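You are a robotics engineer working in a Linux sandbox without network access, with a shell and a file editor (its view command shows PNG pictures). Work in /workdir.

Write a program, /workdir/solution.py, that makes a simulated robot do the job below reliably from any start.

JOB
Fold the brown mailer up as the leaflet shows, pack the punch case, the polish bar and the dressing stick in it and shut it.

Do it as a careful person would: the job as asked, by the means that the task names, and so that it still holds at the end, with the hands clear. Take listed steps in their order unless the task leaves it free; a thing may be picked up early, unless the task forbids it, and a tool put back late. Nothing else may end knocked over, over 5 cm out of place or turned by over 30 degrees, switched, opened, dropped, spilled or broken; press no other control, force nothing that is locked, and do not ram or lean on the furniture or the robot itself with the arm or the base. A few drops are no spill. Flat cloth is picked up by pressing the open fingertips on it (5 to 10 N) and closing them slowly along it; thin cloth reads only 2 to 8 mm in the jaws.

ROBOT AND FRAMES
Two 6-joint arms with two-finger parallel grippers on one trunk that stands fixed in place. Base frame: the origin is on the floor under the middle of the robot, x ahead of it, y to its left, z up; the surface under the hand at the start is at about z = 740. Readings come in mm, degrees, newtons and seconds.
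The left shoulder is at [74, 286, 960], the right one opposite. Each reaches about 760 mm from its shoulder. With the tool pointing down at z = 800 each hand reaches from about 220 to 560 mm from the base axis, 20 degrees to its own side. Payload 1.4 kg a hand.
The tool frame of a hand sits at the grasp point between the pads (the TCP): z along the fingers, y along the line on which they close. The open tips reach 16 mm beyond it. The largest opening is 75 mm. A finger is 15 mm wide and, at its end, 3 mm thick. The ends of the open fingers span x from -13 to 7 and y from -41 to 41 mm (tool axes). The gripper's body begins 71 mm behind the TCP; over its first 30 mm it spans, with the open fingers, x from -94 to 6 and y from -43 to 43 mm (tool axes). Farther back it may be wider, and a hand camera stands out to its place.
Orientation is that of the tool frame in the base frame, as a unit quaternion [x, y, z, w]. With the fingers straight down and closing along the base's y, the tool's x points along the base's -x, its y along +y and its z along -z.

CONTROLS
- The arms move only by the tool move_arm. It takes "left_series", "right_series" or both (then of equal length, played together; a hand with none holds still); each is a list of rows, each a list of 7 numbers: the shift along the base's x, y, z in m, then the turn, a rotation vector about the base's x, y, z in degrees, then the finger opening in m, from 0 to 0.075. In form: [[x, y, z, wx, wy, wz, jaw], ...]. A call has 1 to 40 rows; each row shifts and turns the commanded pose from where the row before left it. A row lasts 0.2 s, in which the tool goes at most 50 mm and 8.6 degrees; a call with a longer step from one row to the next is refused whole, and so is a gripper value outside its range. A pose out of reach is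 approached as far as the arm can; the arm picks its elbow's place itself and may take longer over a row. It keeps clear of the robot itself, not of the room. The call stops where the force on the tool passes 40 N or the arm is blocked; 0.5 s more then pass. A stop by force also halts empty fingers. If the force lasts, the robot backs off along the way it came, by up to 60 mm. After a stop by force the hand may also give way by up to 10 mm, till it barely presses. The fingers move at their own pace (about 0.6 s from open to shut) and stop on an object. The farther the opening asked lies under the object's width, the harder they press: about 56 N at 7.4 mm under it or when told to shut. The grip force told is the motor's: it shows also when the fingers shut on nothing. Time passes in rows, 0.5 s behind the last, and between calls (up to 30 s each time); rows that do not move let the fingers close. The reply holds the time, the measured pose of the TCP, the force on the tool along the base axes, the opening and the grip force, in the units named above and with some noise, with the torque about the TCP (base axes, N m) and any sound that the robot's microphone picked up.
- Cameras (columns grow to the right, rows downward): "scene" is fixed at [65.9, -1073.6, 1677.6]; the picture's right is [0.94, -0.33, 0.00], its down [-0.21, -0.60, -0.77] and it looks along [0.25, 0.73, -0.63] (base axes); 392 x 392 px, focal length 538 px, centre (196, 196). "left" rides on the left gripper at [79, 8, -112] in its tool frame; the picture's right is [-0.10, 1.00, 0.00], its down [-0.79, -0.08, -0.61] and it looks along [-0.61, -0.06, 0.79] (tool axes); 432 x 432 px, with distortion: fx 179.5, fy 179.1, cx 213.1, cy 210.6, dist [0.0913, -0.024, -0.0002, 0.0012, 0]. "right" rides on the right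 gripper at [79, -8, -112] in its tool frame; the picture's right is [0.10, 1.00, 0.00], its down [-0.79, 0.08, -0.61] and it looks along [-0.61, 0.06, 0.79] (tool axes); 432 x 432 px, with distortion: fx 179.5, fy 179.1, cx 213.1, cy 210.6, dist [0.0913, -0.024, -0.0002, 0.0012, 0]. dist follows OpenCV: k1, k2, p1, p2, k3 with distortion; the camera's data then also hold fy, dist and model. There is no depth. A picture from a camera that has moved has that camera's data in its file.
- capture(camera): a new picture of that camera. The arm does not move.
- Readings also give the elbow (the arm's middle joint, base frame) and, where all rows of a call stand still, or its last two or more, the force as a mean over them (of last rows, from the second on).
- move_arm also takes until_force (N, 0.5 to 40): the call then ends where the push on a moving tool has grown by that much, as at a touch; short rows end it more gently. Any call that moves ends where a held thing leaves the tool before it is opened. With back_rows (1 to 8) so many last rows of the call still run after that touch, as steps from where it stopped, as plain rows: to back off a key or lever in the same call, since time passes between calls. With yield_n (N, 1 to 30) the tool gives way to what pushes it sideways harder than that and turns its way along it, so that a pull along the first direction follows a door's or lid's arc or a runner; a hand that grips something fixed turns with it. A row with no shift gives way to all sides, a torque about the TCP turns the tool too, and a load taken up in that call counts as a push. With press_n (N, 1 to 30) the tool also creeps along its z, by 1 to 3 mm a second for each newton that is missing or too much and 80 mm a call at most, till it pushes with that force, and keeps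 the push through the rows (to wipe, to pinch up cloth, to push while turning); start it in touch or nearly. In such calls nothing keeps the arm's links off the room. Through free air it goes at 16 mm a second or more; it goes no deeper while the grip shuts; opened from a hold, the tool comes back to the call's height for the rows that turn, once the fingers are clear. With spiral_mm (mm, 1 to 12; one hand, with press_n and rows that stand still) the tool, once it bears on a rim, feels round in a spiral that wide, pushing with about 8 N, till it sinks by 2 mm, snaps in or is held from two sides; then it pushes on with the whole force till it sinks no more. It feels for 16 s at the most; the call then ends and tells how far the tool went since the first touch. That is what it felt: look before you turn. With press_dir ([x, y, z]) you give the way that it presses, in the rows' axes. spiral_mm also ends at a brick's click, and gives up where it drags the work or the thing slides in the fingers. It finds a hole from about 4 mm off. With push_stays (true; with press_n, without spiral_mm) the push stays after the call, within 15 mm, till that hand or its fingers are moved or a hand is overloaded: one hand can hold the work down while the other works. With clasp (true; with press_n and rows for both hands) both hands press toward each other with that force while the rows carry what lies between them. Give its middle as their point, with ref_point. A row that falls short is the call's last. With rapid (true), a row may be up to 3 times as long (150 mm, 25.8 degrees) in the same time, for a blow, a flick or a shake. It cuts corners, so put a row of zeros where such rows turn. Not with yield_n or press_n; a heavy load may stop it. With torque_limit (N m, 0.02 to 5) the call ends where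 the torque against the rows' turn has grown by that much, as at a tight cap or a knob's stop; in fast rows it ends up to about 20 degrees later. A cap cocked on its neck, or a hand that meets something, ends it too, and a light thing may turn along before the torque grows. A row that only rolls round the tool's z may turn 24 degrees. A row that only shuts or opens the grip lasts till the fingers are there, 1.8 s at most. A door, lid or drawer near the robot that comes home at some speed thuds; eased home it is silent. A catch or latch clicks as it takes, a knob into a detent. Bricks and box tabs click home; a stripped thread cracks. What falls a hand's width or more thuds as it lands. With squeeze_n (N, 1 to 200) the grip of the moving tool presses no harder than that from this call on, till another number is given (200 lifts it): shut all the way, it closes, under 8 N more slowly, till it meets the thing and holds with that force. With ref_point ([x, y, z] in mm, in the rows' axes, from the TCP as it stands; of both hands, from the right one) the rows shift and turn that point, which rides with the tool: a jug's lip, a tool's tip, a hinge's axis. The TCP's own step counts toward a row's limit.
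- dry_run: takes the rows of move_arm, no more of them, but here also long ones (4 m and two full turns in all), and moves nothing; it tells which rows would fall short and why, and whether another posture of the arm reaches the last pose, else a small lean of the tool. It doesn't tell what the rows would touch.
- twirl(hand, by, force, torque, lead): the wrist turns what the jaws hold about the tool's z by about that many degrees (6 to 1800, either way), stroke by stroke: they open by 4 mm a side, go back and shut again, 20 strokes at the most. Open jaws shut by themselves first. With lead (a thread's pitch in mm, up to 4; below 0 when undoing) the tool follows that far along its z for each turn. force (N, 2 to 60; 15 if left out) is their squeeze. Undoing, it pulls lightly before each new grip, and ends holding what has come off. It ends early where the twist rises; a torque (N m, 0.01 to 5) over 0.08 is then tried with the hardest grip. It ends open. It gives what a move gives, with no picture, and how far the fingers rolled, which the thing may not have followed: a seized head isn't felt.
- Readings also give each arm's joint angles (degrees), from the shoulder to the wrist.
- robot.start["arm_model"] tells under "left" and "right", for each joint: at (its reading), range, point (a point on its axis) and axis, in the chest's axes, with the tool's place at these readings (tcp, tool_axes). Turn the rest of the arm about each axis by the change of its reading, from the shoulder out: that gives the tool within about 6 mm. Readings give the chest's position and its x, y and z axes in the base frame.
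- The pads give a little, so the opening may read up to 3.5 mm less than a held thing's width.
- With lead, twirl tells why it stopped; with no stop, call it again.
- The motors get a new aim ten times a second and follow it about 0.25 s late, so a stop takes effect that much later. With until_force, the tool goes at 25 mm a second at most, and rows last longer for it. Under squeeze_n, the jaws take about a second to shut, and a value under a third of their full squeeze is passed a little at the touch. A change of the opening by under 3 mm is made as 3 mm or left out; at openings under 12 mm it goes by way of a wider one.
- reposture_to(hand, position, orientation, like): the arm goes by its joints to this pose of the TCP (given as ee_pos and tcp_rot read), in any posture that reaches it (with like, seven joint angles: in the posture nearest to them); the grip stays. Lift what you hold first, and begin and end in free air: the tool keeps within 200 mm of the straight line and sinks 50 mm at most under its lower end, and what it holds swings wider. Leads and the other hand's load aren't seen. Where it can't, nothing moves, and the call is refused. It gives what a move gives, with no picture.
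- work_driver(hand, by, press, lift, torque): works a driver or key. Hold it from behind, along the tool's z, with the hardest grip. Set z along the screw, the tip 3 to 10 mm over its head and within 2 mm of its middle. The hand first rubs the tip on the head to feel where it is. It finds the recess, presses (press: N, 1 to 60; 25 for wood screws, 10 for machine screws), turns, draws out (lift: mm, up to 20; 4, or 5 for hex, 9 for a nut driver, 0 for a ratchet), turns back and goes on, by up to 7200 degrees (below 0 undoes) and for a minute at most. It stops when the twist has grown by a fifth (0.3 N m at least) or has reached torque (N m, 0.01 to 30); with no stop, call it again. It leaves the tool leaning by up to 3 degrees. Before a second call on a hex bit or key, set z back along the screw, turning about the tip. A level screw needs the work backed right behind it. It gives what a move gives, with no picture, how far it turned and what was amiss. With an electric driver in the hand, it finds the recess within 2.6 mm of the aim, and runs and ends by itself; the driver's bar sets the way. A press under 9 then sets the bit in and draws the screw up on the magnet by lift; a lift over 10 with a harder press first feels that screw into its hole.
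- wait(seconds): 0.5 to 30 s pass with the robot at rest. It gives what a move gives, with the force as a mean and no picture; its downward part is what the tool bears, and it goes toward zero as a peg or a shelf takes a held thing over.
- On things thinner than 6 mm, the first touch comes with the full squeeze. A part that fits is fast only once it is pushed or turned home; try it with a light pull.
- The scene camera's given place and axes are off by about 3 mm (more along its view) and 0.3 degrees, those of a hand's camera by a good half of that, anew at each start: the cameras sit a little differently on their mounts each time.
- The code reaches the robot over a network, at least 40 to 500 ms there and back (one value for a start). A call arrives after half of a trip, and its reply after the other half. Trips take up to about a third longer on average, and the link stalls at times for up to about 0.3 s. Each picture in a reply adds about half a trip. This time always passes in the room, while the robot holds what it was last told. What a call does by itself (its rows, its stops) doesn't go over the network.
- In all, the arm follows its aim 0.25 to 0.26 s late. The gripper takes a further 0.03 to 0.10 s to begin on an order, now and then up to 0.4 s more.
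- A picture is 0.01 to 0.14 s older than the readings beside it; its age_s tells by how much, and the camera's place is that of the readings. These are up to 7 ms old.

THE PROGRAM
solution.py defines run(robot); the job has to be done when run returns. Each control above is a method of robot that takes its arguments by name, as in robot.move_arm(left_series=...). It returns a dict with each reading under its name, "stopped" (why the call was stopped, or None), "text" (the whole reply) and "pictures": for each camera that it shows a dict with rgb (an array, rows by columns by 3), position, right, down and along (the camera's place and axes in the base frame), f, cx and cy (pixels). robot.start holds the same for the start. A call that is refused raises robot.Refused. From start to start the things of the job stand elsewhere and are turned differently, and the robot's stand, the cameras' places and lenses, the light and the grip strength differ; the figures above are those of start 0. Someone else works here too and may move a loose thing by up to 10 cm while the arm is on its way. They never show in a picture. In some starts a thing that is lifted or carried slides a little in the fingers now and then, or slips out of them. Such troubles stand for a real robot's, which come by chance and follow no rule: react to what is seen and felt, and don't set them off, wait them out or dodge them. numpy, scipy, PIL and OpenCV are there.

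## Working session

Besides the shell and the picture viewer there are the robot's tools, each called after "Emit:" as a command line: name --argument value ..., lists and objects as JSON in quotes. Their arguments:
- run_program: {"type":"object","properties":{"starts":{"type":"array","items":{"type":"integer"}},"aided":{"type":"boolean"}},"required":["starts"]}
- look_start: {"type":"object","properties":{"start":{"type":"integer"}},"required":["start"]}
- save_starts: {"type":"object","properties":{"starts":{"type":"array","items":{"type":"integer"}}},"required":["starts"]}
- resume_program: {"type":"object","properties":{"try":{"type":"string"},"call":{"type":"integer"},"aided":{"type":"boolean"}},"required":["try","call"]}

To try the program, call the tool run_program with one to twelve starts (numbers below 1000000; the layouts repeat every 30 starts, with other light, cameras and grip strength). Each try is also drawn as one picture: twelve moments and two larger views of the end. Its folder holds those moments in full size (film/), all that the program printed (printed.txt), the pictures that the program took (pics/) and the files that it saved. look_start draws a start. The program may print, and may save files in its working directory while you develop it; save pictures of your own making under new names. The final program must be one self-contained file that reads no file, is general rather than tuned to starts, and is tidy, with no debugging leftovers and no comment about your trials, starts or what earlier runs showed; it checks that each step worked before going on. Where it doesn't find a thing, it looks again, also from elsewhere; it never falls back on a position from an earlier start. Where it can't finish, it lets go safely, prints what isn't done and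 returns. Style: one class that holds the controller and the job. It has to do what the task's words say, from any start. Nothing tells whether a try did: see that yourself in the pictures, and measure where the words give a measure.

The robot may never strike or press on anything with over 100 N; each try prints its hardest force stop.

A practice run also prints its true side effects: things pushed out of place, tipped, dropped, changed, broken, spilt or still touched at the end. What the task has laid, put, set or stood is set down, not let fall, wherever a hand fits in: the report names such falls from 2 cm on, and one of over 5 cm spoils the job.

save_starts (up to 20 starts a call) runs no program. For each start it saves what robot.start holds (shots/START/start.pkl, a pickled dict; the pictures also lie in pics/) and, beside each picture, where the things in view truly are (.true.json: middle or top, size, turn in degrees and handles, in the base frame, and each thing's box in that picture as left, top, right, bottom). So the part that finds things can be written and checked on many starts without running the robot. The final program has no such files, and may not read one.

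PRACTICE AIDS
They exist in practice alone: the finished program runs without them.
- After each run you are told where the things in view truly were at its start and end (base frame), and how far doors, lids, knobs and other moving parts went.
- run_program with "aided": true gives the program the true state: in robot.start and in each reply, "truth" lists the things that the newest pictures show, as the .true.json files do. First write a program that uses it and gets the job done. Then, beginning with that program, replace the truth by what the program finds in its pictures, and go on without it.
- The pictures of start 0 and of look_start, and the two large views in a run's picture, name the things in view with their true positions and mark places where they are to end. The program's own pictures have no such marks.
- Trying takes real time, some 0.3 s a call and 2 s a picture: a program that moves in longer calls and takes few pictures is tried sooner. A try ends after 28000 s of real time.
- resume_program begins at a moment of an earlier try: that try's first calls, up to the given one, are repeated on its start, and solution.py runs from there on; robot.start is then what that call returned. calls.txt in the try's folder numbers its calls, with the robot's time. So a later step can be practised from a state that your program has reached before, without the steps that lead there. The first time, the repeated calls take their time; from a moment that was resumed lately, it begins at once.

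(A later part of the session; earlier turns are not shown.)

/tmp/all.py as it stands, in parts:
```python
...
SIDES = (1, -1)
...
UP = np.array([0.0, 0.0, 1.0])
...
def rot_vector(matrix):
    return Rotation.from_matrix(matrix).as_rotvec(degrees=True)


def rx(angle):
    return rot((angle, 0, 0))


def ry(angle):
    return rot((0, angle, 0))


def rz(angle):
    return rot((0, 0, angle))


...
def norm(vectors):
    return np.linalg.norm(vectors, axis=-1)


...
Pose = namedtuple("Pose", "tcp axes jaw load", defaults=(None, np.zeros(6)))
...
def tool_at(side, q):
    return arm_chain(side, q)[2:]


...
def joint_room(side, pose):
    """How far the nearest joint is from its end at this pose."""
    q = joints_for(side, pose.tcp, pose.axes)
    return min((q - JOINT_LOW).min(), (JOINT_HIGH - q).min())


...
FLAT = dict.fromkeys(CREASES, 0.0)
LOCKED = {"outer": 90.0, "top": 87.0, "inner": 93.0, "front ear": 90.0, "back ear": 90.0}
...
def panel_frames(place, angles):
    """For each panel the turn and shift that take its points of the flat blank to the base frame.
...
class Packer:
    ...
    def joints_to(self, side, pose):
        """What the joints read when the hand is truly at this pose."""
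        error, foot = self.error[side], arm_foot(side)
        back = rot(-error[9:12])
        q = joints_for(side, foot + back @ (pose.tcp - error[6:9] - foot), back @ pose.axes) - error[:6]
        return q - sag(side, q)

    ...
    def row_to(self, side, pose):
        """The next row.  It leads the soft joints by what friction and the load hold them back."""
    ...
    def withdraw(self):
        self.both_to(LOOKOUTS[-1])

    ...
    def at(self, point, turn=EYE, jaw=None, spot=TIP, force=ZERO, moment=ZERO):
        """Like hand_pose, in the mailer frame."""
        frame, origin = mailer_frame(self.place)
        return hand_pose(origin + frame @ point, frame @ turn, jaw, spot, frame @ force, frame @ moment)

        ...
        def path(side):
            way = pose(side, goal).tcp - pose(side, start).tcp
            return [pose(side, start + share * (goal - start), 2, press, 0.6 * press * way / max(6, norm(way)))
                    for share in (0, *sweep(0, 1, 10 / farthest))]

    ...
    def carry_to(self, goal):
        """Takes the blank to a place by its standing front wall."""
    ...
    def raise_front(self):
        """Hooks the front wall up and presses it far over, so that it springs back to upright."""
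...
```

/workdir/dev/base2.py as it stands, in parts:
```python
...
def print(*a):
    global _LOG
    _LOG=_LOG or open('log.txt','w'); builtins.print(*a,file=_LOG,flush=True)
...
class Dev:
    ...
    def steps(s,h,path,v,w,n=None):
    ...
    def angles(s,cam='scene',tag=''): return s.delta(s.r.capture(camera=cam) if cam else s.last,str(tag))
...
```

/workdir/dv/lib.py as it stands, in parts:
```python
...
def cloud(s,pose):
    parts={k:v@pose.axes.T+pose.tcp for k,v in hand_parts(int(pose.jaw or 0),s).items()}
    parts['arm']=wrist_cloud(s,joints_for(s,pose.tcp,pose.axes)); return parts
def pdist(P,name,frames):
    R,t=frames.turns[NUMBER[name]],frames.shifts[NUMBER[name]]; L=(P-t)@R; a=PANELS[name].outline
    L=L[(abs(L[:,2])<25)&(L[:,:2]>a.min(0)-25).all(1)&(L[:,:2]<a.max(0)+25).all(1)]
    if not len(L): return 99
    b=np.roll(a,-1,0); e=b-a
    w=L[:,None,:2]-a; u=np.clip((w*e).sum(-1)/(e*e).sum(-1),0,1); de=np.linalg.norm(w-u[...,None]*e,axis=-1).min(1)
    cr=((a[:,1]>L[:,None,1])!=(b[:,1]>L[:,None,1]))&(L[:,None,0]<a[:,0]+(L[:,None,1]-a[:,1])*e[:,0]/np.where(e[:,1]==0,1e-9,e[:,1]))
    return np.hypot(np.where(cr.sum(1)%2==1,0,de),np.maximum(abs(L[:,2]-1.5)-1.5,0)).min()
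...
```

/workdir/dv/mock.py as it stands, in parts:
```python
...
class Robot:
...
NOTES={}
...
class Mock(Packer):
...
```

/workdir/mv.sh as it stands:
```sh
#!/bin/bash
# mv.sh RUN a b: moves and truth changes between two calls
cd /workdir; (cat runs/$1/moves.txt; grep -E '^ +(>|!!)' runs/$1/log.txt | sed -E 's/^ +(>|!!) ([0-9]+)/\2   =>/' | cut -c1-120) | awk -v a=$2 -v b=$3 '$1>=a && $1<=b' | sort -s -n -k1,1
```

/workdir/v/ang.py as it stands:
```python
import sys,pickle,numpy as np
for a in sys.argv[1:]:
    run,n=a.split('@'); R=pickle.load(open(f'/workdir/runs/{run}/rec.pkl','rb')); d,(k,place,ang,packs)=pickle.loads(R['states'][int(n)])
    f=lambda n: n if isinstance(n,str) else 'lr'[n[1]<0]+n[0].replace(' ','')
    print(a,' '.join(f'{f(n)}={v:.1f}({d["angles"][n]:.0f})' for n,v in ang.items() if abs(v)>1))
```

```bash
cd /workdir && cat > v/hold.py <<'EOF'
import sys
exec(open('/workdir/dv/mock.py').read().split('r=Robot(int')[0])
class M2(Packer):
    def play(s,steps,squeeze=None):
        for h,ps in steps.items():
            if h==s.lead and s.on: s.path+=ps
            s.aim[h]=ps[-1]
        if -s.lead in steps and s.on: s.on=False
    def settle(s,h): pass
    def hold_down(s,*a): s.on=True; return [s.aim[-s.lead]]
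res={}
for place in ((332,-40,38),(385,-40,22)):
    m=M2(Robot(27)); m.lead=side=-1; m.place=np.array(place,float); m.angles['front']=13; m.on=False; m.path=[]; m.raise_front()
    if 'tree' not in dir() or 1:
        tree=cKDTree(np.vstack([P for p in m.path[::2]+m.path[-1:] for P in cloud(side,p).values()]))
    F=[panel_frames(m.place,{**FLAT,'front':a}) for a in (125,138)]
    for x,y,out,pitch,yaw in product((0,10,20,30),(-5,20,45),(10,20,30,38),(-12,0,12),(0,)):
        f=min(20,600/(59-x)); turn=ry(pitch)@rx(out*side)@rz(yaw); spot=(7 if pitch<0 else -9 if pitch>0 else -1,0,16)
        p=m.at((x,-y*side,2),turn,0,spot,-f*UP); C=cloud(-side,p); P=np.vstack(list(C.values()))
        gap=tree.query(P)[0].min(); wall=min(pdist(P,n,fr) for fr in F for n in ('front',('front ear',-side)))
        m.aim[-side]=p; m.trend[-side]=np.zeros(6); m.row_to(-side,p); tcp,ax=m.sent[-side]; t0,a0=tool_at(-side,m.joints_to(-side,p))
        r=res.setdefault((x,y,out,pitch),[99,99,0,0,99,f]); r[0]=min(r[0],gap); r[1]=min(r[1],wall); r[2]=max(r[2],norm(tcp-t0)); r[3]=max(r[3],norm(rot_vector(ax@a0.T))); r[4]=min(r[4],joint_room(-side,Pose(tcp,ax)))
print('x y out pitch: gap wall lead mm deg room force')
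for k,r in sorted(res.items(),key=lambda kv:kv[1][3]):
    if r[0]>14 and r[1]>8 and r[3]<19 or k==(30,-5,38,0): print(k,np.round(r).astype(int))
EOF
python3 v/hold.py
```

```text
x y out pitch: gap wall lead mm deg room force
(10, 45, 10, 12) [41  8 48  9 40 12]
(10, 20, 10, 12) [18  8 51  9 39 12]
(20, 45, 10, 12) [41 18 59 11 42 15]
(20, 45, 10, 0) [40 17 62 11 39 15]
(20, 20, 10, 12) [16 18 64 11 41 15]
(10, 45, 20, 12) [55  8 59 11 39 12]
(20, 20, 10, 0) [18 17 66 11 39 15]
(10, 20, 20, 12) [38  8 63 12 38 12]
(10, -5, 20, 12) [19  8 66 12 37 12]
(10, 45, 30, 12) [64  8 69 14 37 12]
(30, 45, 10, 12) [41 28 76 14 43 20]
(20, 45, 20, 12) [59 18 73 14 41 15]
(30, 45, 10, 0) [44 27 80 14 41 20]
(10, 20, 30, 12) [55  8 73 14 36 12]
(30, 20, 10, 12) [16 28 82 14 41 20]
(20, 20, 20, 12) [42 18 77 14 40 15]
(10, -5, 30, 12) [34  8 77 14 35 12]
(20, 45, 20, 0) [48 17 78 15 40 15]
(30, 20, 10, 0) [22 27 86 15 40 20]
(20, -5, 20, 12) [19 18 82 15 39 15]
(20, 20, 20, 0) [37 17 83 15 40 15]
(30, 45, 10, -12) [19 24 91 15 39 20]
(30, -5, 10, 0) [15 27 92 15 40 20]
(10, 45, 38, 12) [76  8 75 15 32 12]
(20, 45, 20, -12) [15 14 85 15 40 15]
(20, -5, 20, 0) [18 17 87 15 39 15]
(30, 20, 10, -12) [14 24 96 16 38 20]
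(10, 20, 38, 12) [62  8 80 16 34 12]
(10, -5, 38, 12) [47  8 85 16 33 12]
(20, 45, 30, 12) [68 18 85 17 39 15]
(20, 20, 30, 12) [59 18 91 17 38 15]
(20, 45, 30, 0) [58 17 93 18 37 15]
(30, 45, 20, 12) [64 28 93 18 43 20]
(20, -5, 30, 12) [41 18 96 18 37 15]
(20, 20, 30, 0) [49 17 98 18 40 15]
(30, 20, 20, 12) [41 28 99 18 41 20]
(30, 45, 20, 0) [ 58  27 100  19  42  20]
(20, -5, 30, 0) [ 36  17 103  19  39  15]
(20, 45, 38, 12) [79 18 93 19 32 15]
(20, 45, 30, -12) [ 36  14 100  19  35  15]
(30, -5, 38, 0) [ 56  27 145  27  41  20]
```

```bash
cd /workdir && ./mv.sh 114_start53 481 530 | cut -c1-150 | grep -v both_to; grep -n "look" runs/114_start53/log.txt | tail -5 | cut -c1-200;  echo; ./mv.sh 114_start57 526 570 | cut -c1-150 | grep -v both_to;
```

```text
481 grip:787 l at[22 96 40] e[4.5 -1.9 3.6] r[0 -1 0] F[3 0 2] j2.1/55
481   => m=[392  12   1]
482 push_side:1205 r at[7 -182 89] e[0.9 0.2 3.1] r[0 0 0] F[0 -2 2] j74.8/0
483 push_side:1206 r at[13 -70 79] e[0.9 -5.9 -1.5] r[-1 0 -1] F[-1 -2 0] j74.8/1
483   => rou=80 rto=36 m=[387  15  -2]
484 roll_side:1218 r at[12 -96 20] e[5.5 7.7 19. ] r[1 -2 -1] F[-4 -1 12] j18.6/42
484   => rfrea=90 rbaea=90 rou=90 rto=44 rin=119
485 grip:787 r at[12 -96 20] e[6.2 4.1 18.1] r[1 -2 -1] F[-3 -1 7] j11.3/42
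485   => rto=51 rin=123
486 press_tabs:1250 r at[10 -95 17] e[11.6 6.3 22.5] r[1 -3 -1] F[-2 -2 11] j17.5/34
486   => rto=46 rin=118 m=[390  16   0]
487 press_tabs:1251 r at[10 -95 13] e[11.8 4.2 25.1] r[1 -3 -1] F[-6 -3 19] j13.8/33
487   => rto=51
488 press_tabs:1253 r at[10 -95 34] e[10.2 2.6 4.1] r[1 -3 -1] F[1 1 6] j13.6/31
489 press_tabs:1253 r at[10 -95 34] e[8.5 2.2 2.5] r[0 -2 -1] F[0 1 10] j13.1/29
490 press_tabs:1253 r at[10 -95 33] e[7.9 1.7 2.3] r[0 -2 -1] F[-1 -1 19] j12.0/22
490   => rto=55
491 press_tabs:1253 r at[10 -95 31] e[6.2 -0.5 1.7] r[-1 -2 -1] F[-1 0 22] j11.3/19
492 press_tabs:1256 r at[10 -95 12] e[12.2 2. 24.7] r[0 -3 -1] F[-7 -2 20] j11.3/18
492   => rto=58
493 grip:787 r at[10 -95 12] e[12.1 1.2 24.4] r[0 -3 -1] F[-7 -5 18] j8.1/55
493   => rin=122
494 press_tabs:1250 r at[10 -95 17] e[13.6 3.2 16.5] r[1 -3 -1] F[-2 -2 6] j13.1/6
494   => rto=51
495 press_tabs:1251 r at[10 -95 13] e[13.6 2.8 13.1] r[0 -3 -1] F[1 0 1] j9.9/10
495   => rto=56
495   => ['stopped in row 4 (right hand): the held thing left the tool; the commanded pose is now the measured one']
496 press_tabs:1253 r at[10 -95 22] e[7.7 2.3 -0. ] r[0 -2 -1] F[-1 0 5] j9.4/6
497   => rto=59
497   => ['stopped in row 1 (right hand): the held thing left the tool; the commanded pose is now the measured one']
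498 press_tabs:1253 r at[10 -95 18] e[2. -0.3 -5.5] r[0 0 0] F[0 -1 13] j9.2/5
499 press_tabs:1253 r at[10 -95 9] e[0.9 -0. 1.8] r[0 0 0] F[-1 0 23] j9.2/5
499   => rin=118
500 press_tabs:1253 r at[10 -95 7] e[-2.6 -3.4 -2.3] r[-1 1 0] F[-2 0 26] j9.2/5
500   => rto=65 rin=115
501 press_tabs:1256 r at[10 -95 12] e[3.6 1.8 2.6] r[0 -1 0] F[-3 -3 1] j9.2/5
502 grip:787 r at[10 -95 12] e[4. 1.3 2.8] r[0 -1 0] F[1 1 0] j8.5/54
503 press_tabs:1250 r at[10 -95 17] e[1.2 3. 1.2] r[1 0 0] F[1 0 -2] j14.5/0
503   => rto=59
504 press_tabs:1251 r at[10 -95 13] e[-0.7 2.1 0.6] r[1 1 0] F[0 -1 6] j10.3/1
504   => rin=118
505 press_tabs:1253 r at[10 -95 10] e[-0.6 1.1 2.2] r[1 1 0] F[0 0 14] j10.3/0
505   => rto=64 rin=115
506 press_tabs:1253 r at[10 -95 8] e[-1.2 1.1 2.4] r[0 1 0] F[-3 0 22] j10.3/1
506   => rto=67 rin=112
507 press_tabs:1253 r at[10 -95 7] e[-2.5 0. 1.1] r[0 1 0] F[-3 0 26] j10.1/0
507   => rto=71 rin=108
508 press_tabs:1253 r at[10 -95 7] e[-5.9 -2.3 -3.8] r[-1 1 0] F[-1 2 26] j10.1/0
508   => rto=78 rin=102
509 press_tabs:1256 r at[10 -95 12] e[0.3 0.7 0.6] r[0 0 0] F[-3 -2 1] j10.3/1
510 roll_side:1229 r at[17 -80 63] e[-12.4 -7.5 -16.3] r[-2 3 1] F[0 1 2] j66.2/0
510   => rto=71 rin=108
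511 grip:787 r at[17 -80 63] e[-12.9 -7.4 -16.5] r[-2 3 0] F[-1 1 0] j75.0/0
512 roll_side:1232 r at[-39 -134 126] e[-3.8 1.1 -1.9] r[0 0 1] F[2 3 -1] j75.0/0
513 grip:787 l at[22 96 40] e[4.9 0.2 4.2] r[0 -1 1] F[-1 0 0] j40.0/0
513   => lbaea=86
514 leave_ear:1151 l at[-19 96 84] e[22.8 -7.4 17. ] r[-2 -4 1] F[2 -1 -4] j40.0/0
514   => front=83
525 roll_side:1211 l at[9 270 60] e[-1.5 -1.5 -1.6] r[0 0 0] F[-5 -3 2] j0.0/39
526 take_ear:1140 r at[-13 -96 89] e[-1. -2.1 -2.6] r[0 1 0] F[2 4 0] j40.0/0
527 take_ear:1141 r at[25 -96 43] e[-3.2 0.2 -1.4] r[0 0 0] F[-3 -2 2] j40.0/0
528 grip:787 r at[25 -96 43] e[-1.9 0.7 -1.8] r[0 0 0] F[-1 -1 0] j8.5/34
528   => rin=112
529 set_wall:1146 r at[27 -96 44] e[-3.4 0.6 -3.2] r[0 0 0] F[-3 -1 4] j8.5/34
529   => m=[387  17  -2]
530 grip:787 r at[27 -96 44] e[-3.4 0.6 -3.2] r[0 0 0] F[-2 -1 3] j8.5/34
181:   look [337.5 190.7 -25.6] off truth [-0.1 -0.1  0.6] at [338 191 -26]  
198:   look [337.5 190.7 -25.6] off truth [-164.2  -51.7   96.6] at [338 191 -26]  again14
201:  File "solution.py", line 1740, in look
202:    try: super().look(before, troubled)
204:  File "solution.py", line 855, in look

526 grip:787 l at[22 96 40] e[4.5 -0.6 1.8] r[0 -1 0] F[2 -2 3] j2.3/54
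527 push_side:1205 r at[-11 -116 117] e[0.8 -0.4 0.8] r[0 0 0] F[3 -1 0] j74.9/0
527   => rwi=32
528 push_side:1206 r at[13 -70 79] e[1.1 -2.5 -1.3] r[0 0 0] F[-3 -3 1] j74.9/0
528   => rto=55
529 roll_side:1218 r at[12 -96 20] e[14.7 1.2 22.2] r[-3 -5 1] F[-6 0 10] j35.3/48
529   => lbaea=81 rwi=72 rto=51 rin=102 m=[411   0  12]
530 grip:787 r at[12 -96 20] e[15. 1.2 22.2] r[-3 -5 1] F[-5 2 10] j35.3/48
531 press_tabs:1250 r at[10 -95 17] e[18.9 0.3 24. ] r[-2 -6 1] F[-3 1 8] j35.3/48
532 press_tabs:1251 r at[10 -95 13] e[19.4 -0.1 26.4] r[-2 -7 1] F[-9 -2 15] j35.0/47
533 press_tabs:1253 r at[10 -95 35] e[15.8 -0.4 5.7] r[-3 -5 1] F[2 3 4] j35.0/46
534 press_tabs:1253 r at[10 -95 37] e[13.5 -1.7 2.6] r[-3 -4 1] F[2 3 8] j35.0/46
535 press_tabs:1253 r at[10 -95 36] e[10.4 -4.6 0.2] r[-4 -4 0] F[-4 0 15] j35.0/46
535   => rin=105
536 press_tabs:1253 r at[10 -95 32] e[4.6 -8.7 -1.4] r[-4 -4 -1] F[-7 0 20] j34.6/46
536   => lwi=-3 rto=56
537 press_tabs:1256 r at[10 -95 12] e[10.6 -6.3 20.9] r[-3 -5 -1] F[-9 -3 14] j33.4/52
538 grip:787 r at[10 -95 12] e[10.7 -6.4 20.9] r[-3 -5 -1] F[-9 -4 13] j33.4/51
539 press_tabs:1250 r at[10 -95 17] e[11. -6.3 16.9] r[-3 -5 -1] F[-6 -3 6] j33.4/50
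540 press_tabs:1251 r at[10 -95 13] e[12.3 -6.7 20.1] r[-3 -5 -1] F[-9 -3 14] j33.1/50
540   => m=[414  -2  14]
541 press_tabs:1253 r at[10 -95 29] e[8.4 -7.8 5.2] r[-3 -3 0] F[-3 -3 8] j16.0/40
541   => rto=61 rin=118 m=[416   3  13]
542 press_tabs:1253 r at[10 -95 30] e[6.8 -7.8 2.9] r[-3 -3 0] F[-3 -3 11] j15.6/36
543 press_tabs:1253 r at[10 -95 29] e[5.9 -8.2 2.3] r[-3 -3 0] F[-6 -6 20] j15.6/36
544 press_tabs:1253 r at[10 -95 28] e[4.7 -8.8 1.1] r[-3 -2 1] F[-7 -5 25] j15.2/36
545 press_tabs:1256 r at[10 -95 12] e[9.1 -5.7 22. ] r[-3 -4 1] F[-12 -9 17] j15.2/35
546 grip:787 r at[10 -95 12] e[9. -5.4 22.1] r[-2 -4 1] F[-9 -8 17] j15.2/34
547 press_tabs:1250 r at[10 -95 17] e[9.7 -6.1 17.2] r[-3 -4 1] F[-9 -6 8] j15.6/12
548 press_tabs:1251 r at[10 -95 13] e[9.7 1.2 20.8] r[-1 -4 2] F[-8 -6 16] j12.9/30
548   => m=[418  11  13]
549 press_tabs:1253 r at[10 -95 30] e[8.3 0.9 4.4] r[-1 -3 2] F[-4 -4 8] j12.9/29
550 press_tabs:1253 r at[10 -95 30] e[6.9 0.2 2.6] r[-2 -3 2] F[-5 -5 11] j12.9/29
551 press_tabs:1253 r at[10 -95 29] e[6.4 0.3 2.9] r[-1 -3 2] F[-6 -5 20] j12.9/30
552 press_tabs:1253 r at[10 -95 28] e[4.8 -0.5 0.8] r[-2 -2 2] F[-7 -6 23] j12.9/29
553 press_tabs:1256 r at[10 -95 12] e[9.2 2.3 22.3] r[-1 -4 2] F[-8 -7 17] j12.9/29
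554 roll_side:1229 r at[17 -80 63] e[-8.9 -5.3 -12.6] r[-2 2 0] F[2 2 -1] j66.1/0
554   => rwi=44 rto=54 rin=77 m=[414   5  12]
555 grip:787 r at[17 -80 63] e[-9. -5.6 -12.7] r[-2 2 0] F[1 1 1] j74.9/0
556 roll_side:1232 r at[-39 -134 126] e[-0.5 0.2 -1. ] r[0 0 0] F[4 2 -2] j74.9/0
557 grip:787 l at[22 96 40] e[-7.1 6.9 -7.7] r[1 2 0] F[2 -1 1] j40.3/0
558 leave_ear:1151 l at[-19 96 84] e[0.9 -0.6 -0.2] r[0 0 0] F[4 -3 -2] j40.3/0
569 carry_to:1010 l at[-73 40 121] e[1.6 0.2 -0.8] r[0 0 0] F[-4 8 -1] j50.2/0
570 carry_to:1011 l at[-64 40 46] e[-0.8 0.7 1.2] r[0 0 0] F[-2 4 2] j50.2/0
```

```bash
cd /workdir && for r in 114_start48 114_start54 114_start56 114_start57 114_start53; do echo $r; ./mv.sh $r 340 600 | grep -E "leave_ear|stopped|take_ear:1141" | cut -c1-130; done; ./mv.sh 114_start53 556 575 | cut -c1-160
```

```text
114_start48
392 take_ear:1141 l at[-38 96 50] e[1. -0.3 1. ] r[0 0 0] F[1 -2 0] j40.0/0
397 leave_ear:1151 l at[-38 96 98] e[1.9 0.5 -0.4] r[0 0 0] F[0 1 -1] j40.0/0
410 take_ear:1141 l at[42 96 52] e[-0.1 -0.5 1.1] r[0 0 0] F[-4 2 1] j40.0/0
421   => ['stopped in row 15 (right hand): the held thing left the tool; the commanded pose is now the measured one']
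441 leave_ear:1151 l at[-19 96 84] e[24. -8.3 19.1] r[-2 -5 1] F[2 -1 -1] j40.0/0
454 take_ear:1141 r at[27 -96 44] e[-1.5 0.5 -0.4] r[0 0 0] F[-3 -4 2] j39.5/0
463   => ['stopped in row 15 (left hand): the held thing left the tool; the commanded pose is now the measured one']
468   => ['heard: click, click', 'stopped in row 1 (left hand): the held thing left the tool; the commanded pose is now 
476 leave_ear:1151 r at[-10 -96 91] e[18.9 7.6 16.1] r[2 -4 -1] F[1 1 -2] j39.8/0
114_start54
357 take_ear:1141 l at[-42 96 52] e[-1.7 0.4 0.5] r[0 0 0] F[-1 1 1] j40.0/0
362 leave_ear:1151 l at[-38 96 98] e[0.8 0. 1.4] r[0 0 0] F[0 1 -2] j40.0/0
375 take_ear:1141 l at[42 96 52] e[-1.1 0.2 -0.4] r[0 0 0] F[-5 2 0] j40.0/0
386   => ['stopped in row 9 (right hand): the held thing left the tool; the commanded pose is now the measured one']
387   => ['stopped in row 5 (right hand): the held thing left the tool; the commanded pose is now the measured one']
388   => ['stopped in row 1 (right hand): the held thing left the tool; the commanded pose is now the measured one']
391   => ['stopped in row 4 (right hand): the held thing left the tool; the commanded pose is now the measured one']
395   => ['stopped in row 4 (right hand): the held thing left the tool; the commanded pose is now the measured one']
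415 leave_ear:1151 l at[-19 96 84] e[24. -7.9 20.8] r[-2 -5 2] F[3 -1 -2] j40.0/0
427 take_ear:1141 l at[-35 96 49] e[-3.4 2. -0.7] r[0 1 0] F[-1 0 1] j40.0/0
432 leave_ear:1151 l at[-38 96 98] e[0.2 -1.2 0.1] r[0 0 0] F[1 1 -3] j40.0/0
461 take_ear:1141 l at[33 96 48] e[-1.4 -0.5 0.5] r[0 0 0] F[0 -1 0] j40.0/0
467   => ['stopped in row 15 (right hand): the held thing left the tool; the commanded pose is now the measured one']
471   => ['stopped in row 3 (right hand): the held thing left the tool; the commanded pose is now the measured one']
482   => ['stopped in row 1 (right hand): the held thing left the tool; the commanded pose is now the measured one']
498 leave_ear:1151 l at[-19 96 84] e[17.8 -7.5 17.6] r[-2 -4 1] F[3 -4 0] j40.0/0
511 take_ear:1141 r at[25 -96 43] e[-1.3 0.7 -0.8] r[0 0 0] F[-6 -3 2] j40.0/0
520   => ['stopped in row 12 (left hand): the held thing left the tool; the commanded pose is now the measured one']
521   => ['stopped in row 2 (left hand): the held thing left the tool; the commanded pose is now the measured one']
534 leave_ear:1151 r at[-10 -96 91] e[17.5 6.2 16. ] r[2 -4 -1] F[1 2 -3] j39.6/0
114_start56
351 take_ear:1141 l at[33 96 48] e[0.2 0.9 0.2] r[0 0 0] F[-3 2 1] j40.0/0
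362   => ['stopped in row 15 (right hand): the held thing left the tool; the commanded pose is now the measured one']
374 leave_ear:1151 l at[-19 96 84] e[20.2 -7.1 16.7] r[-2 -4 2] F[3 -1 0] j40.0/0
387 take_ear:1141 r at[25 -96 43] e[-1.3 0.2 -0.4] r[0 0 0] F[-3 -2 2] j40.0/0
396   => ['stopped in row 15 (left hand): the held thing left the tool; the commanded pose is now the measured one']
401   => ['heard: click, click', 'stopped in row 4 (left hand): the held thing left the tool; the commanded pose is now 
408 leave_ear:1151 r at[-10 -96 91] e[20.4 5.4 16.3] r[2 -5 -1] F[1 0 -2] j39.7/0
114_start57
384 take_ear:1141 l at[43 96 52] e[-0.7 -1.1 -0.3] r[0 0 0] F[-2 0 3] j39.9/0
389 leave_ear:1151 l at[-19 96 84] e[1. -1.7 1.1] r[0 0 0] F[0 0 -3] j40.3/0
401 take_ear:1141 l at[-36 96 49] e[-2.4 0.8 -0.8] r[0 0 0] F[-2 2 1] j39.9/0
406 leave_ear:1151 l at[-38 96 98] e[2.4 0.1 0.1] r[0 0 0] F[1 0 -2] j39.9/0
419 take_ear:1141 l at[34 96 48] e[-1.2 -0.4 -0.2] r[0 0 0] F[-1 0 3] j39.9/0
430   => ['stopped in row 3 (right hand): the held thing left the tool; the commanded pose is now the measured one']
431   => ['stopped in row 9 (right hand): the held thing left the tool; the commanded pose is now the measured one']
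461 leave_ear:1151 l at[-19 96 84] e[19.7 7.9 13.9] r[-1 -4 5] F[4 -4 -2] j40.3/0
473 take_ear:1141 l at[-31 96 47] e[0. -0.3 -0. ] r[0 0 0] F[-2 1 1] j39.9/0
478 leave_ear:1151 l at[-38 96 98] e[1.3 -1.5 2.8] r[0 0 0] F[0 1 -2] j40.3/0
523 take_ear:1141 l at[26 96 44] e[-0.8 0.1 0.2] r[0 0 0] F[-4 3 2] j39.9/0
558 leave_ear:1151 l at[-19 96 84] e[0.9 -0.6 -0.2] r[0 0 0] F[4 -3 -2] j40.3/0
587 take_ear:1141 r at[26 -96 44] e[3. 5.8 3.6] r[1 -1 0] F[-3 -1 2] j39.9/0
596   => ['stopped in row 14 (left hand): the held thing left the tool; the commanded pose is now the measured one']
114_start53
353 take_ear:1141 l at[-43 96 52] e[-0.1 -0.4 -1.5] r[0 0 0] F[-3 2 2] j39.6/0
358 leave_ear:1151 l at[-38 96 98] e[3.1 0.3 -1.3] r[0 0 0] F[1 2 -3] j40.0/0
409 take_ear:1141 l at[42 96 52] e[-1.2 -0.1 -0.2] r[0 0 0] F[-6 3 1] j39.6/0
431   => ['stopped in row 4 (right hand): the held thing left the tool; the commanded pose is now the measured one']
449 leave_ear:1151 l at[-19 96 84] e[21.4 -4.5 17.6] r[-2 -5 2] F[5 -3 -1] j40.5/0
478 take_ear:1141 l at[33 96 48] e[0.4 -1.1 0. ] r[0 0 0] F[-4 1 2] j40.0/0
495   => ['stopped in row 4 (right hand): the held thing left the tool; the commanded pose is now the measured one']
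497   => ['stopped in row 1 (right hand): the held thing left the tool; the commanded pose is now the measured one']
514 leave_ear:1151 l at[-19 96 84] e[22.8 -7.4 17. ] r[-2 -4 1] F[2 -1 -4] j40.0/0
527 take_ear:1141 r at[25 -96 43] e[-3.2 0.2 -1.4] r[0 0 0] F[-3 -2 2] j40.0/0
536   => ['stopped in row 15 (left hand): the held thing left the tool; the commanded pose is now the measured one']
548 leave_ear:1151 r at[-10 -96 91] e[12.9 4.2 10.9] r[2 -3 -1] F[2 2 -3] j39.6/0
556 both_to:806 l at[-21 182 190] e[0.5 -0.3 -1. ] r[0 0 0] F[-2 -1 -1] j75.0/0 r at[-7 -198 190] e[0.2 -2. -1.5] r[0 0 0] F[-3 1 -1] j74.5/0
559 carry_to:1010 r at[-63 -40 121] e[10. -7.6 7.7] r[0 -1 -3] F[-2 -9 1] j49.7/1
559   => lid=3 tuck=-3 rwi=-22 m=[348 168 -22]
560 carry_to:1011 r at[-60 -40 46] e[40. 26. 45.2] r[7 -9 -3] F[3 -2 16] j49.9/3
560   => lid=-6 rwi=-34 m=[315 188  -7] tilt=5
561 grip:787 r at[-60 -40 46] e[52.2 27.9 48.4] r[9 -10 -4] F[4 -5 16] j0.0/41
561   => lid=-11 m=[315 194 -10]
562 grip:787 r at[-60 -40 46] e[46.1 28.6 44.6] r[8 -9 -4] F[1 -6 14] j30.6/3
562   => lid=-5 tilt=7
563 carry_to:1018 r at[-63 -40 121] e[1.2 -1.8 -2.9] r[-1 -1 -1] F[2 3 -2] j29.9/0
563   => lid=-2 rwi=-17 m=[328 201 -18]
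564 both_to:806 l at[-29 167 190] e[-0.9 0.8 0.4] r[0 1 0] F[0 0 0] j75.0/0 r at[15 -211 190] e[-1.4 0.3 -0.4] r[0 0 0] F[5 0 1] j74.8/0
564   => tilt=4
565 both_to:806 l at[-44 205 190] e[-0.7 1.2 -0.1] r[0 0 0] F[1 1 1] j75.0/0 r at[10 -251 190] e[1. -0.1 -0.3] r[0 0 0] F[2 0 0] j74.8/0
565   => m=[337 197 -25]
568 both_to:806 l at[-101 98 160] e[1.5 -0.2 -0.8] r[0 0 0] F[2 -1 1] j75.0/0 r at[-71 -160 160] e[2.1 0.3 0.2] r[0 0 0] F[-2 -2 -2] j74.8/0
571 both_to:806 l at[-29 167 190] e[-0.3 0.1 -1. ] r[0 0 0] F[-1 -2 0] j75.0/0 r at[15 -211 190] e[-1.1 -0.4 -0.8] r[0 0 0] F[-3 1 -1] j74.8/0
574 carry_to:1010 r at[-60 -90 107] e[112.3 -21.8 36. ] r[2 7 -17] F[3 -11 0] j49.2/0
574   => tuck=4 rwi=-13 m=[371 257 -69] tilt=7
574   => ['right hand out of reach, approached as far as the arm can: row 12 (row 12: the arm would meet the other arm; 
575 carry_to:1011 r at[-61 -40 46] e[112.2 -72.1 96.8] r[3 6 -17] F[5 -7 2] j49.2/0
575   => tilt=7
575   => ['right hand out of reach, approached as far as the arm can: row 1 (row 1: the arm would meet the other arm; sh
```

```bash
cd /workdir && cat > v/carry.py <<'EOF'
import sys
exec(open('/workdir/dv/mock.py').read().split('r=Robot(int')[0])
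for lead in (1,-1):
  for place in ((385,17,-2),(415,0,12),(415,0,-12),(365,-20,8),(365,20,-8)):
    NOTES.clear(); m=Mock(Robot(27)); m.lead=lead; m.end=700; m.place=np.array(place,float); m.withdraw(); NOTES.clear()
    m.angles.update({'front':88,'back':88,**{(k,s):v for k,v in LOCKED.items() for s in SIDES}})
    m.carry_to((390,0,0)); m.withdraw()
    print(lead,place,{k:v for k,v in NOTES.items()})
EOF
python3 v/carry.py; ./mv.sh 114_start53 548 560 | cut -c1-160;  grep "look" runs/114_start53/log.txt | tail -6 | cut -c1-200; python3 v/ang.py 114_start53@558
```

```text
1 (385, 17, -2) {'withdraw:814/both_to:809': {'l rack/tuck': 5}}
1 (415, 0, 12) {'withdraw:814/both_to:809': {'l rack/tuck': 5}}
1 (415, 0, -12) {'withdraw:814/both_to:809': {'l rack/tuck': 5}}
1 (365, -20, 8) {'carry_to:1014': {'l finger/tuck': 0, 'l rack/tuck': 0}, 'withdraw:814/both_to:809': {'l rack/tuck': 5}}
1 (365, 20, -8) {'withdraw:814/both_to:809': {'l rack/tuck': 5}}
-1 (385, 17, -2) {'carry_to:1014': {'r rack/tuck': 3}, 'withdraw:814/both_to:809': {'r rack/tuck': 5}}
-1 (415, 0, 12) {'withdraw:814/both_to:809': {'r rack/tuck': 5}}
-1 (415, 0, -12) {'withdraw:814/both_to:809': {'r rack/tuck': 5}}
-1 (365, -20, 8) {'withdraw:814/both_to:809': {'r rack/tuck': 5}}
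-1 (365, 20, -8) {'carry_to:1014': {'r finger/tuck': 0, 'r rack/tuck': 0}, 'withdraw:814/both_to:809': {'r rack/tuck': 5}}
548 leave_ear:1151 r at[-10 -96 91] e[12.9 4.2 10.9] r[2 -3 -1] F[2 2 -3] j39.6/0
548   => front=87 rfrea=87 rbaea=87 rou=52 rto=42 rin=73 m=[383  31  -6]
549 both_to:806 l at[-21 182 190] e[-1.7 0.4 -0.4] r[1 0 0] F[-3 -1 -1] j75.0/0 r at[-7 -198 190] e[12.6 6.5 13.1] r[1 -2 -4] F[-1 1 -1] j74.5/0
550 both_to:806 l at[-32 221 190] e[-1.3 2.1 0.1] r[0 0 0] F[2 0 0] j75.0/0 r at[-15 -239 190] e[0.6 1.1 -0.8] r[0 1 0] F[2 0 0] j74.5/0
553 both_to:806 l at[-99 119 160] e[-0.3 -0.3 0.9] r[0 0 0] F[2 0 1] j75.0/0 r at[-89 -141 160] e[1.5 -0.6 1.2] r[0 0 0] F[2 0 1] j74.5/0
556 both_to:806 l at[-21 182 190] e[0.5 -0.3 -1. ] r[0 0 0] F[-2 -1 -1] j75.0/0 r at[-7 -198 190] e[0.2 -2. -1.5] r[0 0 0] F[-3 1 -1] j74.5/0
559 carry_to:1010 r at[-63 -40 121] e[10. -7.6 7.7] r[0 -1 -3] F[-2 -9 1] j49.7/1
559   => lid=3 tuck=-3 rwi=-22 m=[348 168 -22]
560 carry_to:1011 r at[-60 -40 46] e[40. 26. 45.2] r[7 -9 -3] F[3 -2 16] j49.9/3
560   => lid=-6 rwi=-34 m=[315 188  -7] tilt=5
   look [379.3  21.   -6.7] off truth [-0.8 -0.9  0.5] at [379  21  -7] lfrea=82(90) lto=92(86) lin=65(93) 
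   look [337.5 190.7 -25.6] off truth [-0.1 -0.1  0.6] at [338 191 -26]  
   look [337.5 190.7 -25.6] off truth [-164.2  -51.7   96.6] at [338 191 -26]  again14
  File "solution.py", line 1740, in look
    try: super().look(before, troubled)
  File "solution.py", line 855, in look
114_start53@558 front=87.4(88) back=88.9(88) lid=-1.3(0) lfrontear=89.5(90) lbackear=89.5(90) lwing=1.1(1) louter=89.6(90) ltop=86.2(87) linner=93.2(93) rfrontear=86.8(90) rbackear=86.6(90) rwing=-1.3(-0) router=51.5(90) rtop=41.8(87) rinner=73.4(93)
```

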